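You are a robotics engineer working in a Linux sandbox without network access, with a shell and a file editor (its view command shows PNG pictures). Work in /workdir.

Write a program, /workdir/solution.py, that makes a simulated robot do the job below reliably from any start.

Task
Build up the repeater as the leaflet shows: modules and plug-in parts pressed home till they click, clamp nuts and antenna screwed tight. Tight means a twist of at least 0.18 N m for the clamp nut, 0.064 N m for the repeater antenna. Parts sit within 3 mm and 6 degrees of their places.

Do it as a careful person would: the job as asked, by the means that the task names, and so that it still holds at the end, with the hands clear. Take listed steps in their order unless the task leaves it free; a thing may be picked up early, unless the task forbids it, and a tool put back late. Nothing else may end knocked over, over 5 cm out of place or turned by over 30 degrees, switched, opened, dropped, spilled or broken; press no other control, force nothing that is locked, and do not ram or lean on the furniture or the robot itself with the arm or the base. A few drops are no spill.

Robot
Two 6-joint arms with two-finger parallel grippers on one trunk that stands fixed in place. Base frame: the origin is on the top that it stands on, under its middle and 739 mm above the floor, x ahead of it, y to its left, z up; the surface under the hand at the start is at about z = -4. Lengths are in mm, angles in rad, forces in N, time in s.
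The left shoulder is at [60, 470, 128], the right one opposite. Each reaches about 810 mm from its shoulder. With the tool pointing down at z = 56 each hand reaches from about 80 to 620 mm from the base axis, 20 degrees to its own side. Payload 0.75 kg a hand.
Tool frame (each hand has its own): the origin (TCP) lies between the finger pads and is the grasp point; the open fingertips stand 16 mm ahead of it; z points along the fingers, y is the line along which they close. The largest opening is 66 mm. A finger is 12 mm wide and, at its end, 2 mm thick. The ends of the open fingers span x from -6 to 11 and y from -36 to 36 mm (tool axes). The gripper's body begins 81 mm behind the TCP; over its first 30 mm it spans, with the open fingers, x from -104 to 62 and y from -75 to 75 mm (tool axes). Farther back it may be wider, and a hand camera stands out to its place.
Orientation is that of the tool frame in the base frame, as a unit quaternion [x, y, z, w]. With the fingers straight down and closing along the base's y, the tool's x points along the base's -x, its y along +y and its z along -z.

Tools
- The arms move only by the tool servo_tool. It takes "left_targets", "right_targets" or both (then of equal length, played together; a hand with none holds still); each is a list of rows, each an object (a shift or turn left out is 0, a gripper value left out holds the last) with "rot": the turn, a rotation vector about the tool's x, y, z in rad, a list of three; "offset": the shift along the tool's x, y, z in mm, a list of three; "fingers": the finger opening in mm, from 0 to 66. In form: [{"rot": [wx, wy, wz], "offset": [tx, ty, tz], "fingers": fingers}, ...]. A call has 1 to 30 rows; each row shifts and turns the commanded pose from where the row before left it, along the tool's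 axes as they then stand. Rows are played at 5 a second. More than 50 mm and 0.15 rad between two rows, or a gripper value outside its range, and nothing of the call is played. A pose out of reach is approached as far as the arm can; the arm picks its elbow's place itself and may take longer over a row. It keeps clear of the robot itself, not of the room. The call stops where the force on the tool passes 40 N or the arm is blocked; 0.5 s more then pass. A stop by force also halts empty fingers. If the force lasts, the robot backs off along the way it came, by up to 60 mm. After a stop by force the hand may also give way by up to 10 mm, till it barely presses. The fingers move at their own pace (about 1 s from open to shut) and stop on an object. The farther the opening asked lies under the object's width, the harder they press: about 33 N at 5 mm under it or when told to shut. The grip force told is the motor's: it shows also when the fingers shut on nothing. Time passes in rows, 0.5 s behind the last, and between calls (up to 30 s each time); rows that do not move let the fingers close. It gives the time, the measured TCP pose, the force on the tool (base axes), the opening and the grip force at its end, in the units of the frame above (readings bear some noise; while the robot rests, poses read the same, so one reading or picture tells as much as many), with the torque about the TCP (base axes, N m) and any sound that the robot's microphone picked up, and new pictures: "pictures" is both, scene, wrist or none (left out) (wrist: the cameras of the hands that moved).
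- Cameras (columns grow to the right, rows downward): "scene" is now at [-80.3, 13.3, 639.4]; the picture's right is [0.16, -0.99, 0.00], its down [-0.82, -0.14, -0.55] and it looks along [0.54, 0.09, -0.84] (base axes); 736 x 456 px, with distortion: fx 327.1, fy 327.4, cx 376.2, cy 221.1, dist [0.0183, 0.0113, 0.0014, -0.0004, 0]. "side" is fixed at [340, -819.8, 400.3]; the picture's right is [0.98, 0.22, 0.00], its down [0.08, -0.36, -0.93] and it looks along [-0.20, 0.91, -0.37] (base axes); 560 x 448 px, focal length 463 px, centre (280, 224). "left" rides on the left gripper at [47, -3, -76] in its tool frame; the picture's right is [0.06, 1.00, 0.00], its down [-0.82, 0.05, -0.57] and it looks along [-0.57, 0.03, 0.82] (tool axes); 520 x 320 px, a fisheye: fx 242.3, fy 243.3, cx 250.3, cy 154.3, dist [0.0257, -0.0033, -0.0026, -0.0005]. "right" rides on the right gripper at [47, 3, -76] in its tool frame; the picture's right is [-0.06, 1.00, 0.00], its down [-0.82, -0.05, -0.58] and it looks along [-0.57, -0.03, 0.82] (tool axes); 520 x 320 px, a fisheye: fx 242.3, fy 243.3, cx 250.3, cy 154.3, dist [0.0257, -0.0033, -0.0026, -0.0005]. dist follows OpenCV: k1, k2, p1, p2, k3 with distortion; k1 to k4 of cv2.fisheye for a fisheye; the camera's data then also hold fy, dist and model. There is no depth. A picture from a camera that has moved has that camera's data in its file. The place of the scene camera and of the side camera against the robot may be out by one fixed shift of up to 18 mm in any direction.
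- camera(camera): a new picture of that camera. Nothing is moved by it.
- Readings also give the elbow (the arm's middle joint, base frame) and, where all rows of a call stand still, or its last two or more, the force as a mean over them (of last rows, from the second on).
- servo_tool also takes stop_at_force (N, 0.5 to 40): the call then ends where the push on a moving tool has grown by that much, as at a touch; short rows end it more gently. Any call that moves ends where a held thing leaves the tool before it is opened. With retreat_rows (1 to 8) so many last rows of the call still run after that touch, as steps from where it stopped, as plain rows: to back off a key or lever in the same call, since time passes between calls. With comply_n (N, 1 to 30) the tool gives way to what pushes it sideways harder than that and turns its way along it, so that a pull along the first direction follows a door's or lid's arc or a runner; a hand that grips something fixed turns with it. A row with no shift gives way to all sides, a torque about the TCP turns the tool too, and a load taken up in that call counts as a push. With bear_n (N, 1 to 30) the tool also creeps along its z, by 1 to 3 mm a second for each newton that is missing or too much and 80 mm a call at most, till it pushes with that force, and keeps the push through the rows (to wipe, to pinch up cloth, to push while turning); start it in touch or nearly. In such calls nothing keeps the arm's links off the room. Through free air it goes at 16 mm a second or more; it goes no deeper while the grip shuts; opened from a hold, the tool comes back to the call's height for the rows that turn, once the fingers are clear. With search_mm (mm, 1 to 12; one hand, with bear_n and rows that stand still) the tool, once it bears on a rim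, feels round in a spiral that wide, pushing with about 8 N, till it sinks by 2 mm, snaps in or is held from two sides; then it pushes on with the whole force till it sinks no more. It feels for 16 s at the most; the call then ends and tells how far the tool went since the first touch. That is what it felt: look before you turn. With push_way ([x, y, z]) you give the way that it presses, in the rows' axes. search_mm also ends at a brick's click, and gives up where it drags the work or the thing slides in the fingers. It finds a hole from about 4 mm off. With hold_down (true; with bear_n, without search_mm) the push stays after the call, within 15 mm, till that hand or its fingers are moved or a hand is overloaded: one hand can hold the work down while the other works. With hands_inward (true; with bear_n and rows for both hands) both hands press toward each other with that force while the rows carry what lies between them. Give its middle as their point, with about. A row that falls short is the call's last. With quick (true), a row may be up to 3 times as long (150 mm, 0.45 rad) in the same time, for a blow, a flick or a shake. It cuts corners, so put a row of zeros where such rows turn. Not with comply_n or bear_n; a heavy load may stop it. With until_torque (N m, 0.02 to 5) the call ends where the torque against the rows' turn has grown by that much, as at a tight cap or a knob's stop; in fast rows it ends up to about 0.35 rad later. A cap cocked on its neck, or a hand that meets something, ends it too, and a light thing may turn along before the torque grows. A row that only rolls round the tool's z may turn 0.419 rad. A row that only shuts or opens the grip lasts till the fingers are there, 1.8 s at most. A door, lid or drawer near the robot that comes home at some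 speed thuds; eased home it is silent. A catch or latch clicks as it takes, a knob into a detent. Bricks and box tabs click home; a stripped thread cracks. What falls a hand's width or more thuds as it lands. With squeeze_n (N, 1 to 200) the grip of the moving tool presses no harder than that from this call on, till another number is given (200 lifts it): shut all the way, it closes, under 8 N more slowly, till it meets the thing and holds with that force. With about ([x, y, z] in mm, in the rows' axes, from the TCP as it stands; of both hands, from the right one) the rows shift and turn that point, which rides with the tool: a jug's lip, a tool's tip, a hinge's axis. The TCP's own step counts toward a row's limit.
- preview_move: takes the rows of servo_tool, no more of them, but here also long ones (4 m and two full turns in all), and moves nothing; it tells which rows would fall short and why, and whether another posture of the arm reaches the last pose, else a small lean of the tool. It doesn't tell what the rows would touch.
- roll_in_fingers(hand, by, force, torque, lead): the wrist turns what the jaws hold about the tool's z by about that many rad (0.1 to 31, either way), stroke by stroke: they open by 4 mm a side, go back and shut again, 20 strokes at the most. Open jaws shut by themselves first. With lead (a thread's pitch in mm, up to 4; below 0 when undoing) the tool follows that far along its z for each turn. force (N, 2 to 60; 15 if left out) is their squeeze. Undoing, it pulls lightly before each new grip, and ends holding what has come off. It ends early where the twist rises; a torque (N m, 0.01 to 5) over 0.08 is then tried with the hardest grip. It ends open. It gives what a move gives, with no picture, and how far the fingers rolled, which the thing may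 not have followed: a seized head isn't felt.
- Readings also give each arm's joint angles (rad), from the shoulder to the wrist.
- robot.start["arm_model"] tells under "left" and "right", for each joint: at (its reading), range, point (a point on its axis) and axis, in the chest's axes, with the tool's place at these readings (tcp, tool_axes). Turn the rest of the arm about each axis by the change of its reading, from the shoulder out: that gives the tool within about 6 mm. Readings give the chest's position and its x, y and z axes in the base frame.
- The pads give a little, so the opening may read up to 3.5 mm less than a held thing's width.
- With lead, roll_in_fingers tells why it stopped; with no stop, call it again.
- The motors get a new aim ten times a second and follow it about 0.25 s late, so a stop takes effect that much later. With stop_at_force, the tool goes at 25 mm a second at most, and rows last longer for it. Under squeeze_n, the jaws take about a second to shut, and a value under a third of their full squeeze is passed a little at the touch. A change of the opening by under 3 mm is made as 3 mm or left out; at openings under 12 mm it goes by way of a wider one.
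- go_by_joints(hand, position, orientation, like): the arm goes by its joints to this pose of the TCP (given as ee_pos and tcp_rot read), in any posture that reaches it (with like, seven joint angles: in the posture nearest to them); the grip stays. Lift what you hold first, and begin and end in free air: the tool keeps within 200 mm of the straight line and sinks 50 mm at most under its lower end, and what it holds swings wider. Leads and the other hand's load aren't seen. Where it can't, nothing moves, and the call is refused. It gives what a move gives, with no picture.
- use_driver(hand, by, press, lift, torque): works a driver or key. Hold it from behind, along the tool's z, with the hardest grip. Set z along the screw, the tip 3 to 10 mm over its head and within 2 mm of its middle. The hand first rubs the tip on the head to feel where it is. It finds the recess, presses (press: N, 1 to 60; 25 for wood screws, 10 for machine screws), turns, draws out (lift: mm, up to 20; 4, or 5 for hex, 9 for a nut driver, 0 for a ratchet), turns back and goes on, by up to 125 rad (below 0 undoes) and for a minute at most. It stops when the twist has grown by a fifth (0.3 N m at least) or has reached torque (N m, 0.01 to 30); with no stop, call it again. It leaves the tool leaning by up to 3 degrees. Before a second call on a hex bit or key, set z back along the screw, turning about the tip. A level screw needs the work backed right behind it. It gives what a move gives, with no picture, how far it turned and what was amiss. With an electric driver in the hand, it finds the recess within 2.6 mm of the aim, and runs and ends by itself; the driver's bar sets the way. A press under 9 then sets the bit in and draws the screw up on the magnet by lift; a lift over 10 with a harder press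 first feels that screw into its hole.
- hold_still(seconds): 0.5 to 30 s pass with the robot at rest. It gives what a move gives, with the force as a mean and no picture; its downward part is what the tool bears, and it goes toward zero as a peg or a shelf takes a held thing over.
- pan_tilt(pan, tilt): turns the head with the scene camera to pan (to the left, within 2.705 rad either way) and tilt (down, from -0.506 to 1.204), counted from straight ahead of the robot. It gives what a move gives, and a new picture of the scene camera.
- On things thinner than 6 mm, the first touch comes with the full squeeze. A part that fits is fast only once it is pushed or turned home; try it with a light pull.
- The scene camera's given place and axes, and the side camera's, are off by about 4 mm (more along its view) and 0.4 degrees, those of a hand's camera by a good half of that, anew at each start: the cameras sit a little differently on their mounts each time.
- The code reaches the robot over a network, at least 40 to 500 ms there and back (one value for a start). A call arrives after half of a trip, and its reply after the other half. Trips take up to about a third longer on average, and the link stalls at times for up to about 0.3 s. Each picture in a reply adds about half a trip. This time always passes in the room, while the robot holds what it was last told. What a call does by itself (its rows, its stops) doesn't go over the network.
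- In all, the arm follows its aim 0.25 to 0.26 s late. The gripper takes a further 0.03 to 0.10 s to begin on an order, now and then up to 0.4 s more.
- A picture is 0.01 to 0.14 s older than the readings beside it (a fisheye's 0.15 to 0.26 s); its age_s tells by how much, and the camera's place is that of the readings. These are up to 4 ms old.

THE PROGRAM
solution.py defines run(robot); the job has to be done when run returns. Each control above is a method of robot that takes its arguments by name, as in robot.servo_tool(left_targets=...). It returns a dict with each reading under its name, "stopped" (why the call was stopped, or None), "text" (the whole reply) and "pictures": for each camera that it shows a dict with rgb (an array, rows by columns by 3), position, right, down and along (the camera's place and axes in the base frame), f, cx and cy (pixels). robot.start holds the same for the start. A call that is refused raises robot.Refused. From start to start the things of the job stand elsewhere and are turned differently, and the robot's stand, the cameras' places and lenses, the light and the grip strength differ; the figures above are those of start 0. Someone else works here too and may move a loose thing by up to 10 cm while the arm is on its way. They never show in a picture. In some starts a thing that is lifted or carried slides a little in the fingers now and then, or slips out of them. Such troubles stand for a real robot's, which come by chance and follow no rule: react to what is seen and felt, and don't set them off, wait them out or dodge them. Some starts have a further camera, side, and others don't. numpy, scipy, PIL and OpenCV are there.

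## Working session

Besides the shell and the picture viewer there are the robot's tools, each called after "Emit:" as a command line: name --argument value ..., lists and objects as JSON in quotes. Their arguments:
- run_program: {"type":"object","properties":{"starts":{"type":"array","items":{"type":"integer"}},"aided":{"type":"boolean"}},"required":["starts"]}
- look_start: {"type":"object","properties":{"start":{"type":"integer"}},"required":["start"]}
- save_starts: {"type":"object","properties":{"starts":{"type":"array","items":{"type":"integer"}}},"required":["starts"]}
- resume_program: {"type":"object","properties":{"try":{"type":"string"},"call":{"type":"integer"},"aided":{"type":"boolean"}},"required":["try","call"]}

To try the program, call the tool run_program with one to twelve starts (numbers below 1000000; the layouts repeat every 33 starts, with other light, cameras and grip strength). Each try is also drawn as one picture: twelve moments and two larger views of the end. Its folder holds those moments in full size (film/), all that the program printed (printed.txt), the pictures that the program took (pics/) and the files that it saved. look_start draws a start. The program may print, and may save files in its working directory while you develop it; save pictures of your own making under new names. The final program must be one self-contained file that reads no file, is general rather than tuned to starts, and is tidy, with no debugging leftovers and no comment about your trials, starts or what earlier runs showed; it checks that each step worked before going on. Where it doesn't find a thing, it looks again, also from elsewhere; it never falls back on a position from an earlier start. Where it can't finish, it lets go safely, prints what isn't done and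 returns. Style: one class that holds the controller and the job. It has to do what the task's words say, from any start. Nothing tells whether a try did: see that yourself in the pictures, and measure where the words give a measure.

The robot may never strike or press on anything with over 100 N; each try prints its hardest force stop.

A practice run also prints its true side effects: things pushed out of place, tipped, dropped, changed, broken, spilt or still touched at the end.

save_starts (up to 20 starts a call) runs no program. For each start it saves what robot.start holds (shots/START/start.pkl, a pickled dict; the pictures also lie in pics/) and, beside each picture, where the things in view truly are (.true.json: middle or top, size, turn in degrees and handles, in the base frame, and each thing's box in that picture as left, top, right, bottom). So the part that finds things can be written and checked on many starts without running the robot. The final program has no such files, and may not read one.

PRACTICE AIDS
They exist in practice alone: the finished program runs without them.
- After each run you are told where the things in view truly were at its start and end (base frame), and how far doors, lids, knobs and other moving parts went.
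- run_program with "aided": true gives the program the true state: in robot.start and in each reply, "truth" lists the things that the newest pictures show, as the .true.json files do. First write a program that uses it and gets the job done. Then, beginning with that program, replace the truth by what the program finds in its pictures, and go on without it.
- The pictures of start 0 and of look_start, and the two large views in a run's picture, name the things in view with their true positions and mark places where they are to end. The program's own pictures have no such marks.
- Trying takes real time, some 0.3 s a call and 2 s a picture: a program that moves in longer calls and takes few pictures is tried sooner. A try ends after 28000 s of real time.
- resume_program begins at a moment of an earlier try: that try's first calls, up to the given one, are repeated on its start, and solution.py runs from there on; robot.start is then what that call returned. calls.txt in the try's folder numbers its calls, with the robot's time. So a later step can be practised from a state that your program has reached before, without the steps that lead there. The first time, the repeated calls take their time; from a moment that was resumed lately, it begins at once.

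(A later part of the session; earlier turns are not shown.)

```bash
cd /workdir && cat src/p6b_search* src/p7_plan*
```

```text
    # ------------------------------------------------------------ finding the parts

    def supports(self):
        return [(TABLE, self.bench()), *self.hiders()[:2], *self.pads,
                *((part.model, part.pose) for part in self.parts if part.seated and part.kind == "module")]

    def feet(self, part, point):
        """Points near this one at each height at which the part may rest there."""
        around = point + 0.4 * np.median(part.size) * np.array([0 * EX, EX, -EX, EY, -EY])
        levels = on_top(around, self.supports())[:, 2]
        if part.kind == "bar":
            return [at(*point[:2], z) for z in np.unique([levels.max(), *self.bench()[2, 3] + (0, BAR_REST)])]
        stacked = max(levels[0], on_top(around[:1], self.hiders(part))[0, 2])
        return [at(*point[:2], z) for z in np.unique([*levels, stacked])]

    def survey(self):
        """Looks the whole bench over with the head's camera and the hands', each time from other sides."""
        self.park()
        self.command("pan_tilt", pan=0.1, tilt=1.1)
        scene, again = self.last_view("scene"), self.state[BENCH_PLACE].any()
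        if again:
            self.register(scene)
        elif not self.find_bench(scene):
            raise RuntimeError("the chassis and the tray are not seen")
        views = []
        for hand, outlooks in OUTLOOKS.items():
            for x, y, bearing in outlooks + again * self.dice.uniform(-50, 50, np.shape(outlooks)):
                views.append(self.look_at([hand], place(self.bench(), at(x, y, 10)), 300, bearing=bearing * DEG))
        for view in filter(None, views):
            view.pose = self.camera_of(view, self.state)
        return [scene, *filter(None, views)]

    def search(self, parts, views):
        """Gives each of these parts the pose that the views bear out best, or none."""
        hints = {}
        for part in parts:
            hints[part.name] = [place(frame, point) for frame, point in ((part.pose, part.middle), (self.bench(), part.holder))
                                if frame is not None and point is not None]
            part.pose = None
        x, y = np.meshgrid(np.arange(-600, 720, GRID), np.arange(-420, 360, GRID))
        ground = on_top(place(self.bench(), np.dstack([x, y, 0 * x])), self.supports())
        parts = sorted(parts, key=lambda part: (part.size.max() < 100, part.holder is None, PAINTS[part.paint] is None,
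                                                -part.size.max()))
        for height, group in itertools.groupby(parts, lambda part: 22 if part.size.max() > 100 else 8):
            drapes = [drape(view, ground + height * EZ, self.bodies()[1:]) for view in views]
            for part in group:
                cells = [np.unravel_index(norm((ground - point)[..., :2]).argmin(), x.shape) for point in hints[part.name]]
                others = [(other.model, other.pose) for other in self.parts if other.pose is not None
                          and (PAINTS[part.paint] is None or other.paint == part.paint)]
                cells = [(i, j) for i, j in (*cells, *blobs(paint_map(drapes, ground, part.paint), part, 24))
                         if all(norm(ground[i, j, :2] - point[:2]) > 22 for point in part.ruled_out)
                         and clearance(np.r_[ground[i, j] + height * EZ, 0][None], others) > 2]
                best = 0.4
                for (rank, (i, j)), choice in itertools.product(enumerate(cells), range(min(len(views), 2))):
                    if best > 0.84 - 0.005 * rank:
                        break
                    view = views[np.argsort([-weights[i - 2:i + 3, j - 2:j + 3].sum() for _, weights in drapes])[choice]]
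                    result = recognise([view], part, self.feet(part, ground[i, j]), 1.3 * height, self.hiders(part))
                    if result.belief - 0.005 * rank > best:
                        best, part.pose = result.belief - 0.005 * rank + 0.04, result.pose
                for view in views:
                    view.slopes.clear()

    def take_stock(self):
        """Finds the bench, the parts and the pad that the clamp bar lies on."""
        self.search(self.parts, self.survey())
        for part in self.parts:
            if part.kind == "bar" and part.pose is not None:
                pose = shift(*part.pose[:2, 3], self.bench()[2, 3] + BAR_REST) @ turn("z", heading(part.pose[:2, 0]))
                self.pads = [(BAR_PAD, pose)]

    def inspect(self, part, views):
        """Looks closely at a part where it is thought to be, from more sides till it is clear how it lies."""
        looks, sides, result = [], [EZ], None
        standing = self.chassis() @ part.seat @ shift(z=part.proud)
        for count in range(5):
            point = place(part.pose, part.middle)
            view = self.look_at(HANDS, point, 125 + part.size.max() / 2, sides[-1], without=part)
            if view is None:
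                break
            looks.append(view)
            guesses = [pose for pose in (part.pose, standing) if norm(place(pose, part.middle) - point) < 30]
            result = recognise(looks[-3:], part, self.feet(part, point), 14, self.hiders(part), guesses)
            if result.belief < min(0.36 + 0.1 * count, 0.54):
                break
            part.pose = result.pose
            if result.belief > (0.56 if count else 0.78) and (result.sure or self.in_seat(part)):
                self.check_neighbours(part, view)
                part.ruled_out.clear()
                return True
            toward = unit(SHOULDERS[view.hand] - point) - 1.3 * sum(sides)
            sides.append(max(unit(part.sides @ part.pose[:3, :3].T), key=lambda side: side[:2] @ toward[:2] - 9 * (side[2] < 0.2)))
        views += looks[-1:]
        return False

    def check_neighbours(self, part, view):
        """Brings the poses of the other loose parts in a close view up to date."""
        for other in self.parts:
            if other is part or other.seated or other.pose is None or norm((other.pose - view.pose)[:3, 3]) > 260:
                continue
            last, result = other.pose, refit([view], other, other.pose, RESTING * 1.5, self.hiders(other))
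            if result.sought[0] > 20 and result.share > 0.55:
                other.pose = result.pose
            elif result.sought[0] > 20 and result.share < 0.3:
                self.search([other], [view])
                if other.pose is None or norm((other.pose - last)[:3, 3]) > 130:
                    other.pose = last

    def locate(self, part):
        """Finds a part: where it was last, else nearby, else anywhere on the bench."""
        views, last = [], part.pose

        def found(tries):
            for _ in range(tries * bool(views)):
                self.search([part], views)
                if part.pose is None:
                    return False
                point = place(part.pose, part.middle)
                if self.inspect(part, views):
                    return True
                part.ruled_out.append(point)
            return False

        if last is not None:
            if self.inspect(part, views):
                return
            point = on_top(place(last, part.middle[None]), self.supports())[0]
            views += filter(None, [self.look_at(HANDS, point, 260, bearing=bearing) for bearing in (-1.6, 1.6)])
            if found(2):
                return
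        views = self.survey()
        self.search([other for other in self.parts if not other.seated], views)
        if not found(4):
            part.ruled_out = part.ruled_out[1:] if part.pose is not None else []
            part.pose = None
            raise RuntimeError("it is not seen")

    # ------------------------------------------------------------ planning

    def grasp_costs(self, part, poses, usable, gape):
        """By pose, hand and grasp: how awkward it is to hold the part there; infinite where it can't be."""
        grasps, bodies = part.grasps, self.bodies(part)
        costs = np.full((len(poses), len(HANDS), len(usable)), np.inf)
        pairs = np.argwhere(usable & (poses[:, 2, :3] @ grasps.poses[:, :3, 2].T < -0.3))
        for batch in np.array_split(pairs, len(pairs) // 1500 + 1):
            for side, hand in enumerate(HANDS):
                tools = poses[batch[:, 0]] @ grasps.poses[batch[:, 1]]
                joints = joints_for(hand, np.array([tools, tools @ shift(z=-STANDOFF), shift(z=part.lift) @ tools]))
                slack = np.where(abs(joints - joints[0]).max((0, 2)) < 0.7, joint_room(joints).min(0), -1)
                some = np.flatnonzero(slack > 0)
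                _, fore, tool = arm_frames(hand, joints[:2, some])
                room = clearance(np.concatenate([balls_at(tool, HAND_BALLS), balls_at(fore, FOREARM_BALLS)], 2), bodies).min(0)
                some, room = some[room > 3], room[room > 3]
                widths, gaps = grasps.widths[batch[some, 1]], np.zeros(len(some))
                for width in np.unique(widths):
                    opening, alike = min(width + gape, OPEN), some[widths == width]
                    balls = np.vstack([finger_balls(opening)]
                                      + [finger_balls(opening)[::3] - (0, 0, back, 0) for back in (20, STANDOFF)])
                    gaps[widths == width] = np.minimum(clearance(balls_at(tools[alike], balls), bodies, 4.0),
                                                       self.own_room(hand, joints[:, alike], opening).min(0))
                cost = (0.06 * np.maximum(15 - room, 0) + 0.25 * (4 - gaps) + 4 * np.maximum(0.25 - slack[some], 0)
                        + 1.0 * (1 + tools[some, 2, 2]))
                costs[batch[some, 0], side, batch[some, 1]] = np.where(gaps > 0.3, cost, np.inf)
        return costs

    def free_spots(self, part):
        """Points on the table, well apart, with room for the part and the fingers."""
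        x, y = np.meshgrid(np.arange(-360, 481, 20), np.arange(-260, 141, 20))
        feet = place(self.bench(), np.c_[x.ravel(), y.ravel(), 0 * x.ravel()])
        balls = np.c_[feet + 5 * EZ, np.full(len(feet), min(norm(part.size[[0, 2]]) / 2, 45))]
        room = clearance(balls[:, None], self.bodies(part)[1:], 70.0)
        reach = np.array([abs(norm(feet - shoulder) - 440) for shoulder in SHOULDERS.values()])
        merit = np.where(room > 18, room - 0.2 * reach.min(0) - 0.05 * reach.max(0), -np.inf)
        spots = []
        while len(spots) < 14 and np.isfinite(merit.max()):
            spots.append(feet[merit.argmax()])
            merit[norm(feet - spots[-1]) < 75] = -np.inf
        return spots

    def stops_for(self, part, rests):
        """Poses in which the part can be set down on the table in one of these ways."""
        stops = np.array([shift(*spot) @ turn("z", yaw * DEG) @ rest
                          for spot in self.free_spots(part) for yaw in range(0, 360, 30) for rest in rests]).reshape(-1, 4, 4)
        return stops[clearance(balls_at(stops, part.balls), self.bodies(part)[1:]) > 15]

    def plan(self, part, aside=False):
        """The first move of the easiest way to the part's seat: a hand, a grasp and where to set it down, if at all.

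        With aside the way has to lead over the table. None if there is no way.
        """
        grasps = part.grasps
        starts, seats = part.pose @ part.twins, self.chassis() @ part.seat @ part.twins
        first = self.grasp_costs(part, starts, np.ones(len(grasps.costs), bool), PICK_GAPE)
        if not np.isfinite(first).any():
            return None
        last = self.grasp_costs(part, shift(z=part.proud) @ seats, grasps.final, SEAT_GAPE)
        take, seat = first.min(0) + grasps.costs, last.min(0) + grasps.views
        onward, stops = seat, None
        for breadth in (30, 150):
            if (take + onward).min() < (5 + 2 * REGRASP if breadth > 30 else 5 * (not aside)):
                break
            usable = np.zeros(len(grasps.costs), bool)
            for costs in (*take, *(seat + grasps.costs)):
                ranked = np.argsort(costs)[:np.isfinite(costs).sum()]
                usable[ranked[:breadth // 2]] = usable[ranked[::len(ranked) // breadth + 1]] = True
            usable[grasps.costs == 0] |= breadth > 30
            stops = self.stops_for(part, part.rests)
            middle = self.grasp_costs(part, stops, usable, PICK_GAPE)
            for _ in range(3):
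                via = middle + (middle + grasps.costs + onward).min((1, 2), keepdims=True) + REGRASP
                onward = np.minimum(seat, via.min(0, initial=np.inf))
        total = take + (via.min(0, initial=np.inf) if aside else onward)
        if not np.isfinite(total.min()):
            return None
        side, grasp = np.unravel_index(total.argmin(), total.shape)
        part.pose = starts[first[:, side, grasp].argmin()]
        direct = onward[side, grasp] == seat[side, grasp] and not aside
        return Record(hand=HANDS[side], index=grasp, grasp=grasps.poses[grasp], width=grasps.widths[grasp], cost=total.min(),
                      twin=part.twins[last[:, side, grasp].argmin() * direct],
                      stop=None if direct else stops[via[:, side, grasp].argmin()])

    def plan_touch(self, part, pose, point, way=0 * EX):
        """A hand and a tool pose that put the shut fingertips on a point of the part's top, and can go on by a way."""
        yaw, lean = (a.ravel() * DEG for a in np.meshgrid(range(0, 360, 15), range(-60, 61, 6)))
        poses = shift(*point) @ shift(z=4.85 * abs(np.sin(lean))) @ turn("z", heading(pose[:2, 0]) + yaw)
        poses = poses @ turn("y", np.pi + lean) @ shift(*-FINGER_TIP)
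        others, costs = self.bodies(part), []
        for hand in HANDS:
            joints = joints_for(hand, np.array([poses, shift(*way) @ poses, shift(z=30) @ poses, shift(*way + 30 * EZ) @ poses]))
            slack = np.where(abs(joints - joints[0]).max((0, 2)) < 1, joint_room(joints).min(0), -1)
            room = np.minimum(self.room_at(hand, joints[0], 0, others + [(part.model, shift(z=-3) @ pose)]),
                              self.room_at(hand, joints[1], 0, others))
            cost = (3 * abs(lean) + 6 * np.maximum(0.3 - slack, 0) + np.maximum(2.5 - room, 0) + 0.6 * (hand != self.busy)
                    + 0.1 * abs(joints[0] - self.joints(hand)).sum(1))
            costs.append(np.where((slack > 0) & (room > 0), cost, np.inf))
        side, best = np.unravel_index(np.argmin(costs), (len(HANDS), len(poses)))
        return Record(hand=HANDS[side], pose=poses[best], way=way) if np.isfinite(costs[side][best]) else None

    def plan_drag(self, part):
        """A touch that drags the part along a free, straight way to where more grasps reach it."""
        yaws, lengths = np.arange(0, 360, 20) * DEG + heading(self.bench()[:2, 0]), np.arange(0, 121, 5)
        ways = lengths[:, None, None] * turn("z", yaws)[:, :3, 0]
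        poses = shift(*np.moveaxis(ways, -1, 0)) @ part.pose
        room = clearance(balls_at(shift(z=4) @ poses, part.balls), self.bodies(part), 1.0)
        ends = (np.minimum.accumulate(room) > room[0] - 1.5) & (lengths[:, None] % 30 == 0) & (lengths[:, None] > 0)
        ends[ends] = [not unsound(part, pose, self.hiders(part)) for pose in poses[ends]]
        costs = self.grasp_costs(part, (poses[ends][:, None] @ part.twins).reshape(-1, 4, 4), part.grasps.costs < 0.4, PICK_GAPE)
        counts = np.isfinite(costs).sum((1, 2)).reshape(-1, len(part.twins)).sum(1)
        longest = part.pose[:3, part.size.argmax()] * part.size.max()
        for way in ways[ends][np.argsort(norm(ways[ends]) / 300 - counts / counts.max(initial=1))][:8]:
            for point in on_top(place(part.pose, part.middle) + np.outer((0, -0.25, 0.25), longest), [(part.model, part.pose)]):
                touch = self.plan_touch(part, part.pose, point, way) if np.isfinite(point[2]) else None
                if touch:
                    return touch
        raise RuntimeError("the fingers can't get at it")
```

```bash
cd /workdir && cat src/p8_handle* src/p9_job*
```

```text
    # ------------------------------------------------------------ handling

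    def check_grip(self, hand):
        """Finds in the last picture how the held part sits in the fingers. A single unclear picture is passed over."""
        part, tool = self.held, self.tool(hand)
        view = make_view(self.reading["pictures"][hand])
        view.pose, view.leniency = tool @ nudged(self.mounts[hand], self.state[MOUNTS[hand]]), 0.5
        result, slid = find_grip(view, part, tool, self.grips, max(self.shares[-2:]))
        self.shares.append(result.share)
        if max(self.shares[-2:]) < 0.4 or self.opening(hand) < 3:
            raise RuntimeError("it is not seen in the fingers")
        if result.share >= 0.4:
            self.grip = inverse(tool) @ result.pose
            if slid:
                self.grips[1:] = *self.grips[1:][-1:], self.grip
        part.pose = tool @ self.grip

    def pick(self, part, move):
        """Takes the part up. Grasps like this one count as a little worse from now on, so that a new attempt differs."""
        hand, grasps = move.hand, part.grasps
        alike = (grasps.poses[:, :3, 2] @ (part.twins @ move.grasp)[:, :3, 2].T).max(1) > 0.96
        grasps.costs = grasps.costs + 0.6 * (alike & (grasps.widths == move.width))
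        self.travel(hand, joints_for(hand, part.pose @ move.grasp @ shift(z=-STANDOFF)), fingers=OPEN, pictures="wrist")
        view = self.last_view(hand)
        view.leniency = 0.4
        result = refit([view], part, part.pose, RESTING * 1.5, self.hiders(part))
        if result.found[0] < 0.5 * result.sought[0] - 3:
            raise RuntimeError("it is not where it was")
        if result.share > 0.5 and result.sought[0] > 10:
            part.pose = result.pose
        goal = part.pose @ move.grasp
        self.glide(hand, goal @ shift(z=-STANDOFF + 8), 3, fingers=min(move.width + PICK_GAPE, OPEN))
        self.trim(hand)
        self.glide(hand, goal, 6, 2)
        self.settle(hand)
        self.fingers(hand, 0)
        if abs(self.opening(hand) - move.width + 1) > 4:
            raise RuntimeError("the fingers did not close on it")
        grip = inverse(self.tool(hand)) @ part.pose
        grip[1, 3] -= place(grip, move.grasp[:3, 3])[1]
        self.held, self.grip = part, grip @ inverse(move.twin)
        self.grips, self.shares = [self.grip], [0.72]
        self.glide(hand, shift(z=part.lift) @ goal, 8, 2, pictures="wrist")
        self.check_grip(hand)

    def let_go(self, hand, gape):
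        """Opens the fingers by the gape and draws them back."""
        self.relax(hand, 1.0)
        part, self.held = self.held, None
        part.pose = self.tool(hand) @ self.grip
        self.fingers(hand, min(self.opening(hand) + gape + 1, OPEN))

    def put(self, part, hand, pose):
        self.travel(hand, joints_for(hand, shift(z=25) @ pose @ inverse(self.grip)), pictures="wrist")
        self.check_grip(hand)
        goal = pose @ inverse(self.grip)
        self.glide(hand, shift(z=7) @ goal, 6)
        self.trim(hand)
        self.glide(hand, shift(z=-1.5) @ goal, 3)
        self.let_go(hand, PICK_GAPE)
        part.pose = pose
        self.glide(hand, goal @ shift(z=-STANDOFF), 8)

    def lay_down(self, part, hand):
        """Sets the held part on the table, as low as its grip allows."""
        rests = turn("y", np.pi + np.arange(-75, 76, 3) * DEG) @ self.grip
        rests[:, :3, 3] -= place(rests, part.middle)
        rests[:, 2, 3] -= place(rests, part.balls[:, :3])[..., 2].min(1)
        stops = self.stops_for(part, rests)
        joints = joints_for(hand, np.array([stops, shift(z=40) @ stops, stops @ inverse(self.grip) @ shift(z=-STANDOFF) @ self.grip])
                            @ inverse(self.grip))
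        cost = (20 * place(stops, part.middle)[:, 2] / part.size.max() + 0.01 * rows_for(joints[0] - self.joints(hand))
                + 20 * np.maximum(0.2 - joint_room(joints).min(0), 0))
        order, bodies = np.argsort(cost), self.bodies(part)
        order = order[joint_room(joints[:, order]).min(0) > -0.05]
        for batch in np.array_split(order, len(order) // 100 + 1):
            good = batch[self.room_at(hand, joints[0, batch], min(self.opening(hand) + PICK_GAPE, OPEN), bodies) > -0.5]
            if len(good):
                return self.put(part, hand, stops[good[0]])
        raise RuntimeError("there is no room to set it down")

    def drag(self, part):
        """Drags a part that can't be gripped into the open, with the shut fingertips on its top."""
        touch = self.plan_drag(part)
        hand, end, push = touch.hand, shift(*touch.way) @ touch.pose, 15 if part.size.max() > 100 else 6
        self.travel(hand, joints_for(hand, shift(z=30) @ touch.pose), fingers=0)
        self.glide(hand, shift(z=3) @ touch.pose, 3)
        self.glide(hand, touch.pose, 2, 3, push=push)
        self.glide(hand, end, 4, 2, push=push)
        part.pose = shift(*(touch.way + self.lag(hand)[:3])[:2]) @ part.pose
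        self.glide(hand, shift(z=30) @ end, 8)

    def find_seat(self, part, hand):
        """The held part's seat, as the last picture shows it from where the hand is reckoned to be."""
        view = self.last_view(hand)
        self.register(view)
        seat = self.camera_of(view, self.state) @ inverse(view.pose) @ self.chassis() @ part.seat
        self.check_grip(hand)
        hosts = [host for host in self.parts[:4] if host.seated and part.kind in PLUGS
                 and abs(host.seat[0, 3] - part.seat[0, 3]) < 30]
        if hosts:
            spread = [0.8, 0.8, 0.4, 0.003, 0.003, 0.006]
            found = [refit([view], host, seat @ inverse(part.seat) @ host.seat, spread, self.hiders(host)).pose
                     @ inverse(host.seat) @ part.seat for host in hosts]
            seat = nudged(seat, np.mean([difference(pose, seat) for pose in found], 0))
        return seat

    def landing(self, part, hand, rim):
        """By the last picture: the seat, where the held part is from it, how high it stands and whether it is in."""
        seat = self.find_seat(part, hand)
        tool = inverse(seat) @ self.tool(hand)
        miss = step_of(tool @ self.grip)
        height = miss[2] + abs(miss[[4, 3]]) @ part.size[:2] / 2
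        if part.kind in TORQUES:
            entered = norm(miss[:2]) < 1.5 and abs(miss[2] - part.proud) < 2.2
        elif part.kind == "knob":
            # Its distance from the camera is unsure, but it can only be over the shaft or on it.
            sight = miss[:3] - place(tool, HAND_CAMERA)
            down, up = (miss[:3] + sight * (level - miss[2]) / sight[2] for level in (part.proud, part.depth))
            entered = miss[2] < 5.5 and norm(down[:2]) < 1.8
            miss, height = down if entered else up, part.depth
        else:
            entered = height < max(rim - 3.2, part.proud + 2.3) and norm(miss[:2]) < 5
        return Record(seat=seat, miss=miss[:3], height=height, entered=entered)

    def hover(self, part, hand):
        """Brings the held part over its seat, and gives that."""
        seat = self.chassis() @ part.seat
        self.travel(hand, joints_for(hand, shift(z=part.lift) @ seat @ inverse(self.grip)), pictures="wrist")
        seat = self.find_seat(part, hand)
        self.glide(hand, shift(z=part.depth + 11) @ seat @ inverse(self.grip), 8, 2, pictures="wrist")
        self.trim(hand)
        return self.find_seat(part, hand)

    def check_hold(self, part, hand, seat):
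        """Makes sure that the part, as it sits in the fingers now, is held well and lets the hand get to its seat."""
        tool = seat @ shift(z=part.proud) @ inverse(self.grip)
        room = clearance(balls_at(tool, np.r_[HAND_BALLS, finger_balls(self.opening(hand))]), self.bodies())
        pad = np.r_[place(inverse(self.grip), FINGER_TIP - 2 * EZ), 0]
        if room < -2.5 or joint_room(joints_for(hand, tool)) < -0.05 or clearance(pad[None], [(part.model, np.eye(4))]) > 0:
            raise RuntimeError("it has slid too far in the fingers")

    def insert(self, part, hand):
        """Lowers the held part into its seat. Where it lands on the rim, the next likeliest place is tried."""
        seat, rim, dip = self.hover(part, hand), part.depth, 2 if part.kind in TORQUES else 6
        offsets, bias = np.stack(np.mgrid[-7:7.1:0.25, -7:7.1:0.25], -1), np.zeros(2)
        chances = (3 + norm(offsets) ** 2 / 2 + 1.2 * (offsets @ self.grip[1, :2]) ** 2) ** -2
        for _ in range(14):
            self.check_hold(part, hand, seat)
            aim = offsets.reshape(-1, 2)[ndimage.gaussian_filter(chances, 3).argmax()]
            above, near, down = seat @ shift(*aim - bias, rim + np.array([4, 3 - dip, -dip])) @ inverse(self.grip)
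            self.glide(hand, above, 2)
            self.glide(hand, near, 1.2)
            self.glide(hand, down, 1, 2, push=7 if part.kind in PLUGS else 1, pictures="wrist")
            bias += 0.6 * (np.clip(self.lag(hand)[:3] @ seat[:3, :2], -2.5, 2.5) - bias)
            landing = self.landing(part, hand, rim)
            if landing.entered and part.kind in PLUGS:
                self.push_home(hand, shift(z=-landing.miss[2]) @ self.tool(hand), 13, 26)
                if not self.clicked:
                    self.relax(hand, 6, pictures="wrist")
                    landing = self.landing(part, hand, rim)
            if landing.entered or self.clicked:
                break
            seat, rim = landing.seat, np.clip(landing.height, rim, part.depth + (0 if part.kind == "module" else 3))
            chances *= 1 - 0.85 * np.exp(-(norm(offsets - landing.miss[:2]) / 1.1) ** 4)
            chances *= 1 - 0.3 * np.exp(-norm(offsets - aim) ** 2)
            self.relax(hand)
            self.glide(hand, shift(z=8) @ self.tool(hand), 3)
        else:
            raise RuntimeError("it does not go in")
        if part.kind not in PLUGS:
            self.glide(hand, landing.seat @ shift(*landing.miss[:2], part.proud) @ inverse(self.grip), 1.5, 2,
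                       push=6 if part.kind == "module" else 2)
            if self.lag(hand)[2] > 7:
                raise RuntimeError("it does not go in")
        self.let_go(hand, SEAT_GAPE + 1)
        self.check_seat(part, hand)

    def push_home(self, hand, pose, push, hardest):
        """Pushes down toward a tool pose, harder whenever it stalls, till there is a click; gives the height left."""
        height, limit = (self.tool(hand) - pose)[2, 3], min(hardest, 32)
        while not self.clicked and height > -4 and push < hardest and norm(self.reading[f"{hand}_contact_force"]) < limit:
            self.glide(hand, shift(z=max(height - 2, 0)) @ pose, 2, 3, push=push)
            height, before = (self.tool(hand) - pose)[2, 3], height
            push += 5 if before - height < 1.5 else 2
        return height

    def check_seat(self, part, hand):
        """Draws the open hand back, and looks whether the part stands in its seat."""
        self.glide(hand, leaned(hand, self.tool(hand) @ shift(z=-STANDOFF)), 6, 2, pictures="wrist")
        view = self.last_view(hand)
        view.leniency = 0.5
        self.register(view)
        sway = 1.5 + part.tilt * 6
        result = refit([view], part, part.pose, np.array([sway, sway, 3, part.tilt / 2, part.tilt / 2, 0.02]), self.hiders(part), 3)
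        part.pose = result.pose
        if not self.clicked and not (result.share > 0.45 and self.in_seat(part)):
            raise RuntimeError("it does not stand in its seat")

    def in_seat(self, part):
        """Whether the part stands in its seat, if not yet home."""
        pose = max(inverse(self.chassis() @ part.seat) @ part.pose @ part.twins, key=lambda pose: pose[0, 0])
        foot, turned = place(pose, (part.top - part.size[2]) * EZ), step_of(pose)[3:]
        return norm(foot[:2]) < 4.5 and -5 < pose[2, 3] < part.proud + 5 and norm(turned[:2]) < part.tilt and abs(turned[2]) < 0.25

    def press(self, part):
        """Presses a part that stands in its seat home with the shut fingertips."""
        seat = self.chassis() @ part.seat
        touch = self.plan_touch(part, seat, place(seat, min(part.top, 60) * EZ))
        if touch is None:
            raise RuntimeError("no hand can press it")
        self.travel(touch.hand, joints_for(touch.hand, shift(z=30) @ touch.pose), fingers=0)
        self.glide(touch.hand, shift(z=part.proud + 1) @ touch.pose, 3)
        height = self.push_home(touch.hand, touch.pose, 6, 50)
        self.glide(touch.hand, shift(z=30) @ touch.pose, 8)
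        if not self.clicked and not -4 < height < 1:
            raise RuntimeError("it does not click")

    def roll(self, hand, angle, **options):
        """Turns the tool about its own axis."""
        count = int(abs(angle) / 0.41) + 1
        self.aims[hand], self.goals[hand] = self.aims[hand] @ turn("z", angle), self.goals[hand] + (0, 0, 0, 0, 0, angle)
        self.command("servo_tool", **{f"{hand}_targets": [{"rot": [0, 0, angle / count]}] * count}, **options)

    def stroke(self, part, hand, pose, angle, push=0.0, **options):
        """Grips a part at a tool pose, turns it and goes back open; gives whether its twist ended the turn."""
        start = joints_for(hand, leaned(hand, pose))
        self.relax(hand, goal=start)
        self.fingers(hand, 0)
        if abs(self.opening(hand) - part.grasps.widths[0]) > 3:
            raise RuntimeError("the fingers did not close on it")
        if push:
            self.relax(hand, push, self.goals[hand])
        self.roll(hand, angle, **options)
        stop = self.reading["stopped"]
        if push and not stop:
            self.relax(hand, goal=self.goals[hand])
        self.fingers(hand, part.size[0] + PICK_GAPE)
        if stop and "torque" not in stop:
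            raise RuntimeError(stop)
        if stop:
            self.take_aim(hand)
        self.roll(hand, start[5] - self.goals[hand][5])
        return bool(stop)

    def screw(self, part):
        """Runs a part down its thread and tightens it."""
        hold = shift(z=max(part.top - 24, 3.5) + FINGER_TIP[2]) @ turn("y", np.pi)
        seat, torque = self.chassis() @ part.seat, TORQUES[part.kind]
        hand = min(HANDS, key=lambda hand: norm(seat[:3, 3] - SHOULDERS[hand]))
        seat = seat @ turn("z", joints_for(hand, seat @ hold)[5] + STROKE / 2)
        part.pose = seat @ shift(z=np.clip((part.pose - seat)[2, 3], 0, part.proud))
        above = leaned(hand, part.pose @ hold @ shift(z=-STANDOFF))
        self.travel(hand, joints_for(hand, above), fingers=part.size[0] + PICK_GAPE)
        self.glide(hand, leaned(hand, part.pose @ hold), 6)
        for count in range(14):
            grasp = part.pose @ hold @ shift(-part.size[0] / 10)
            if (self.stroke(part, hand, part.pose @ hold, STROKE, 3.0 * (count == 0), until_torque=0.6 * torque)
                    and any(self.stroke(part, hand, grasp, 1.0, until_torque=1.05 * torque) for _ in range(4))):
                break
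            part.pose[2, 3] = max(part.pose[2, 3] - PITCH * STROKE / (2 * np.pi), seat[2, 3])
        else:
            raise RuntimeError("it does not get tight")
        # A stop turns the hand back a little, so the last strokes go on till the pads slip.
        for _ in range(3):
            self.stroke(part, hand, grasp, 0.6)
        self.check_seat(part, hand)
        if (part.pose - seat)[2, 3] > 4:
            raise RuntimeError("it is tight before it is down")


    # ------------------------------------------------------------ the whole job

    def back_off(self):
        """After a mishap: frees the busy hand, and sets down what it holds."""
        hand, part = self.busy, self.held
        if hand is None:
            return
        self.relax(hand)
        if part and self.opening(hand) < 3:
            part.pose, self.held = self.tool(hand) @ self.grip, None
            middle = place(part.pose, part.middle)
            part.pose[:3, 3] += on_top(middle[None], self.supports())[0] + 10 * EZ - middle
        elif part and self.clicked:
            self.let_go(hand, 0)
        close = self.room_at(hand, self.joints(hand), self.opening(hand), self.bodies()) < 10
        if self.held:
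            if close:
                self.glide(hand, leaned(hand, shift(z=part.lift - 10) @ self.tool(hand)), 6)
            self.lay_down(part, hand)
        elif close:
            self.fingers(hand, min(self.opening(hand) + 4, OPEN))
            self.glide(hand, leaned(hand, self.tool(hand) @ shift(z=-STANDOFF)), 6)

    def uncover(self, part):
        """Sets loose parts that lie on this one aside; gives whether there were any."""
        moved = False
        for other in self.parts:
            if not other.seated and lies_on(other, part) and self.inspect(other, []) and lies_on(other, part):
                move = self.plan(other, aside=True)
                if move:
                    self.pick(other, move)
                    self.put(other, move.hand, move.stop)
                    moved = True
        return moved

    def fetch(self, part):
        """Takes the part up so that it can be seated, if need be by way of the table; gives the hand."""
        for _ in range(7):
            move = self.plan(part)
            if move is None:
                self.drag(part)
                self.locate(part)
                continue
            self.pick(part, move)
            if move.stop is None:
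                return move.hand
            self.put(part, move.hand, move.stop)
        raise RuntimeError("no grasp leads to its place")

    def install(self, part):
        """Takes a part from wherever it is to its seat and makes it fast."""
        if not self.clicked:
            self.uncover(part)
            self.locate(part)
            if self.uncover(part):
                self.locate(part)
            if not self.in_seat(part):
                self.insert(part, self.fetch(part))
        if part.kind in TORQUES:
            self.screw(part)
        elif part.kind != "bar" and not self.clicked:
            self.press(part)
        part.pose, part.seated, self.clicked = self.chassis() @ part.seat, True, False

    def attempt(self, what, step, *arguments):
        """Does a step, and anew after each mishap; gives whether it got done."""
        for count in range(ATTEMPTS):
            try:
                if count:
                    self.back_off()
                step(*arguments)
                return True
            except (RuntimeError, ValueError, IndexError, cv2.error, self.robot.Refused) as trouble:
                print(f"{what}, attempt {count + 1}: {trouble}")
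        return False

    def withdraw(self):
        self.back_off()
        self.park()

    def build(self):
        """Fits the parts in the leaflet's order, as far as it gets, and takes the hands away."""
        self.find_mounts()
        if self.attempt("looking round", self.take_stock):
            for part in self.parts:
                if not self.attempt(part.name, self.install, part):
                    break
        if not self.attempt("withdrawing", self.withdraw):
            print("Not done: taking the hands away.")
        undone = [part.name for part in self.parts if not part.seated]
        print(f"Not done: {', '.join(undone)}." if undone else "The repeater is built up.")


def run(robot):
    RepeaterJob(robot).build()
```

```bash
cd /workdir && cat dev/spy.py dev/x1.py dev/build.py dev/ed.py dev/lg.sh dev/sum.py
```

```text
# ---- dev instrumentation
exec(open('/workdir/dev/tools.py').read())
SPY=Record(job=None,n=0,f=None,ctx='')
def say(*a): SPY.job.robot.say(*[np.round(x,1) if isinstance(x,np.ndarray) and x.size>2 else x for x in a])
def keep(tag,**k):
    if SPY.f is None:SPY.f=open('spy.pkl','wb');os.makedirs('ov',exist_ok=True)
    j=SPY.job;pickle.dump((tag,j.robot.n,dict(k,parts=[(p.pose,p.seated) for p in j.parts],state=j.state)),SPY.f);SPY.f.flush()
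def overlay(tag,sights):
    os.makedirs('ov',exist_ok=True);cv2.imwrite(f'ov/{SPY.job.robot.n:04d}_{tag.replace(" ","_")}.jpg',draw(sights,2,text=f'{os.getcwd().split("start")[-1]}#{SPY.job.robot.n} {tag}'),[1,80])
def B(p,T=None): return place(inverse(SPY.job.bench()),place(p.pose if T is None else T,p.middle)).round()
def _wrap():
    global refit,recognise,fit,find_grip
    r0,c0,f0,h0=refit,recognise,fit,find_grip
    D=lambda part,a,b:step_of(inverse(a@shift(*part.middle))@b@shift(*part.middle))*U
    def fit(*a,**k):
        r=f0(*a,**k);SPY.fit=r;return r
    def refit(views,part,pose,spread,hiders=(),tries=2):
        r=r0(views,part,pose,spread,hiders,tries);who=sys._getframe(1).f_code.co_name;view=views[-1]
        if who not in('<genexpr>','<listcomp>','best_of','recognise','find_grip','check_neighbours','find_seat'):
            say(f' {who} {r.share:.2f}/{r.sought.sum():.0f}',D(part,pose,r.pose) if who=='pick' else step_of(inverse(SPY.job.chassis()@part.seat)@r.pose)*U)
            overlay(who,[sight_of(view,part.model,r.pose,hiders=hiders)]);keep(who,view=slim(view),name=part.name,pose=pose,out=r.pose,spread=spread)
        elif who=='find_seat' and r.share<.7:say(f' host {r.share:.2f}/{r.sought.sum():.0f}',D(part,pose,r.pose))
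        elif who=='check_neighbours' and r.share<.55 and r.sought[0]>20:say(f' neighbour {part.name} {r.share:.2f}/{r.sought.sum():.0f}')
        return r
    def find_grip(view,part,tool,grips,expected):
        r,sl=h0(view,part,tool,grips,expected);grip=grips[-1];d=D(part,tool@grip,r.pose);say(f' {"SLID" if sl else "grip"} {r.share:.2f}/{r.sought.sum():.0f}',d)
        overlay('grip',[sight_of(view,part.model,r.pose)]);keep('grip',view=slim(view),name=part.name,tool=tool,grip=grip,expected=expected,out=r.pose);return r,sl
    def recognise(views,part,feet,reach,hiders=(),guesses=()):
        r=c0(views,part,feet,reach,hiders,guesses);view=views[-1]
        if sys._getframe(1).f_code.co_name=='inspect':
            say(f' inspect {part.name} {view.hand} {r.belief:.2f}',r.sure,B(part,r.pose),r.pose[2,:3],r.shares.round(2).tolist());overlay('rec',[sight_of(view,part.model,r.pose,hiders=hiders)])
            keep('rec',view=slim(view),looks=len(views),name=part.name,feet=feet,reach=reach,out=r.pose,guesses=guesses)
        else:SPY.tried.setdefault(part.name,[]).append(r)
        return r
    J=RepeaterJob;g0=J.register
    def register(s,view,*a,**k):
        p=view.pose;ok=g0(s,view,*a,**k);r=SPY.fit
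        say(' register',ok if r.sought.sum()>70 else 'True-few',r.shares.round(2).tolist(),r.sought.round().tolist(),difference(view.pose,p)*U,s.state[28:]*[1,1,57.3]);return ok
    J.register=register
    s0=J.search
    def search(s,parts,views):
        SPY.tried={};keep('search',views=[slim(v) for v in views],name=[p.name for p in parts],a=[p.ruled_out for p in parts]);old=[p.pose for p in parts];s0(s,parts,views)
        for p,o in zip(parts,old):
            if len(parts)==1 or o is None or p.pose is None or norm(B(p)-B(p,o))>15:say(' found' if len(parts)>1 else 'SEARCH',p.name,None if p.pose is None else B(p),' '.join(f'{r.belief:.2f}'[1:]+'*'*(r.pose is p.pose) for r in SPY.tried.get(p.name,[])))
    J.search=search
    p0=J.plan
    def plan(s,part,*a,**k):
        snapshot(s);m=p0(s,part,*a,**k)
        if m is None:return say('NOPLAN',part.name)
        tl=lambda T:np.degrees(np.arccos(-T[2,2]))*np.sign(T[2,0]+1e-6);end=s.chassis()@part.seat@m.twin if m.stop is None else m.stop
        say(f'PLAN {part.name} {m.hand} w{m.width:.0f} c{m.cost:.1f} g{part.grasps.costs[m.index]:.1f} {tl(part.pose@m.grasp):.0f}>{tl(end@m.grasp):.0f}','seat' if m.stop is None else B(part,m.stop));return m
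    J.plan=plan
    def tell(name):
        f=getattr(J,name)
        def g(s,*a,**k):
            say('CALL',name);r=f(s,*a,**k)
            if name=='plan_drag':say(' way',r.hand,r.way,r.pose[2,:3])
            return r
        setattr(J,name,g)
    for name in('plan_drag','lay_down','survey'):tell(name)
    f1=J.fingers
    def fingers(s,hand,w,**k):
        T=s.tool(hand);f1(s,hand,w,**k)
        if sys._getframe(1).f_code.co_name!='stroke':say(f' fingers {w:.0f} ->',s.opening(hand),'off',difference(T,tool_at(hand,s.goals[hand]))[:3],'moved',difference(s.tool(hand),T)[:3],s.reading[hand+'_grasp_force'])
    J.fingers=fingers
    m0=J.landing
    def landing(s,part,hand,rim):
        m=m0(s,part,hand,rim);L=sys._getframe(1).f_locals
        say('miss',step_of(inverse(m.seat)@s.tool(hand)@s.grip)*U,F(s,hand),'IN' if m.entered else 'out','aim',L['aim'].round(1),'lag',(s.lag(hand)[:3]@m.seat[:3,:3]),*([m.miss] if part.kind=='knob' else []));return m
    J.landing=landing
    l0=J.glide
    def glide(s,hand,pose,*a,**k):
        l0(s,hand,pose,*a,**k);f=sys._getframe(1)
        if f.f_code.co_name=='push_home':say(' push' if s.held else ' press',hand,k['push'],difference(s.tool(hand),f.f_locals['pose'])[:3],F(s,hand))
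        if f.f_code.co_name=='drag':say(' drag',s.lag(hand)[:3],F(s,hand))
    J.glide=glide
    t0=J.settle
    def settle(s,hand):
        if norm(s.lag(hand)[:3])>2.5:say(' settle',s.lag(hand)[:3],F(s,hand))
        t0(s,hand)
    J.settle=settle
    i0=J.attempt
    def attempt(s,what,step,*a):
        snapshot(s);say('BEGIN',what);r=i0(s,what,step,*a);say('DONE' if r else 'GAVE UP',what)
        if not r and a and a[0].kind not in('module','bar'):s.clicked=False;return i0(s,'back off',s.back_off)
        return r
    J.attempt=attempt
    k0=J.stroke
    def stroke(s,part,hand,pose,angle,*a,**k):
        r=k0(s,part,hand,pose,angle,*a,**k);say(f' stroke {angle} {k.get("until_torque",0):.2f}',r,SPY.roll[-2]);return r
    J.stroke=stroke;k1=J.roll;SPY.roll=[]
    def roll(s,hand,angle,**k):
        q=s.joints(hand)[5];g=tool_at(hand,s.goals[hand]);k1(s,hand,angle,**k);SPY.roll.append(f'{s.joints(hand)[5]-q:.2f} {difference(s.tool(hand),g)[:3].round(1)} {F(s,hand)} {s.reading[hand+"_wrist_torque"][2]} {s.opening(hand)} {s.reading[hand+"_grasp_force"]}')
    J.roll=roll
_wrap()
def F(j,h): return np.array(j.reading.get(h+'_mean force') or j.reading[h+'_contact_force'])
def snapshot(j):
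    d={k:v for k,v in vars(j).items() if k not in('robot','reading','parts','held','views')};d['parts']=[{k:v for k,v in vars(p).items() if k in('pose','seated')} for p in j.parts]
    d['held']=[p is j.held for p in j.parts];os.makedirs('snap',exist_ok=True);pickle.dump(d,open(f'snap/{j.robot.n}.pkl','wb'))
def print(*a,**k):
    import builtins
    if 'file' in k:return builtins.print(*a,**k)
    t=' '.join(map(str,a));e=sys.exc_info()[1]
    if e is not None:
        t=t.split(', attempt')[0]+' '+str(e).split('): ')[-1][:42]
        if not isinstance(e,RuntimeError):say('CRASH',traceback.format_exc());t='CRASH '+t
    say('MISHAP' if e else 'PRINT',t);builtins.print(f'#{SPY.job.robot.n}',t)
def run(robot):
    robot=Rec(robot);j=SPY.job=RepeaterJob(robot)
    if not RESUME:return j.build()
    restore(j,RESUME)
    for p in j.parts:
        if not p.seated and (not j.attempt(p.name,j.install,p) or p.name==UNTIL):break
    j.attempt('withdrawing',j.withdraw)
RESUME=UNTIL=None
RESUME=None
# build.py [tail.py]: writes solution.py = src/* (+ a dev tail)
import glob,sys
def text(): return ''.join(open(f).read() for f in sorted(glob.glob('/workdir/src/p*.py')))
if __name__=='__main__':
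    t=text()
    for f in sys.argv[1:]: t+='\n\n'+open(f).read()
    compile(t,'solution.py','exec');open('/workdir/solution.py','w').write(t);print(len(t.split('\n')),'lines')
def sub(f,a,b,n=1):
    f='/workdir/'+f if '/' in f else __import__('glob').glob(f'/workdir/src/{f}_*.py')[0]
    t=open(f).read();assert t.count(a)>=1,('missing',a[:60]);assert n==0 or t.count(a)==n,(t.count(a),a[:60]);open(f,'w').write(t.replace(a,b))
def swap(f,name,new):
    """replace def name (function or method) by new text"""
    import re
    f='/workdir/'+f if '/' in f else __import__('glob').glob(f'/workdir/src/{f}_*.py')[0]
    L=open(f).read().split('\n');i=[k for k,l in enumerate(L) if re.match(rf'(    )?def {name}\(',l)];assert len(i)==1,(name,i);i=i[0]
    ind=len(L[i])-len(L[i].lstrip());k=i+1
    while k<len(L) and (not L[k].strip() or len(L[k])-len(L[k].lstrip())>ind):k+=1
    while not L[k-1].strip():k-=1
    new=new.strip('\n').split('\n') if new.strip() else []
    if not new:
        while k<len(L)-1 and not L[k].strip():k+=1
    open(f,'w').write('\n'.join(L[:i]+new+L[k:]))
#!/bin/bash
# lg.sh RUN FROM TO [exclude-regex]
awk -F'[# ]' -v a=$2 -v b=$3 '$2>=a && $2<=b' /workdir/runs/$1/dbg.txt | grep -v -E "${4:-SNAP|register True}" | sed 's/  */ /g;s/\[ /[/g;s/ \]/]/g' | cut -c1-${W:-140}
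# sum.py regex RUN... : per part summary
import sys,re
for run in sys.argv[2:]:
    cur=None
    for l in open(f'/workdir/runs/{run}/dbg.txt'):
        m=re.match(r'#(\d+) (\d+) (.*)',l)
        if not m:continue
        n,t,s=int(m[1]),int(m[2]),m[3].strip();nums=lambda:[float(x) for x in re.findall(r'-?\d+\.?\d*',s)]
        if s.startswith('BEGIN'):cur=[f'{run[9:]}#{n} {s[6:]}:'];t0=t;name=s[6:]
        elif cur is None:continue
        elif s.startswith('PLAN'):cur.append('P'+re.search(r' (l|r)(eft|ight) w',s)[1]+re.search(r'w\d+',s)[0]+re.search(r' -?\d+>-?\d+',s)[0])
        elif s.startswith('miss'):v=nums();cur.append(f'({v[0]:.1f},{v[1]:.1f} h{v[2]:.1f} f{v[8]:.0f})')
        elif s.startswith('SLID'):v=nums();cur.append(f'SLID{sum(x*x for x in v[2:5])**.5:.0f}/{sum(x*x for x in v[5:8])**.5:.0f}')
        elif s.startswith(('press','push')):v=nums();cur.append(f'{"pH"[s[1]=="u"]}{v[0]:.0f}:{v[3]:.0f}')
        elif s.startswith(('CALL','NOPLAN','SEARCH')):cur.append(s.split()[s[0]=='C'])
        elif s.startswith('settle'):v=nums();cur.append(f'set{v[2]:.0f}')
        elif s.startswith('inspect'):cur.append(f'i{nums()[0]*100:.0f}')
        elif 'heard' in s:cur.append('<'+re.search(r'heard: *(\w+)',s)[1]+'>')
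        elif s.startswith('MISHAP'):cur.append('!'+s[7:][-38:])
        elif s.startswith('stroke'):v=nums();cur.append(f's{v[1]:.2f}{"T" if "True" in s else "F"}'.replace('0.','.') if v[1] else '')
        elif s.startswith(('DONE','GAVE')):
            if re.search(sys.argv[1],name):print(' '.join(filter(None,cur)),f'{t-t0}s',s[:4]*(s[0]=='G'))
            cur=None
```

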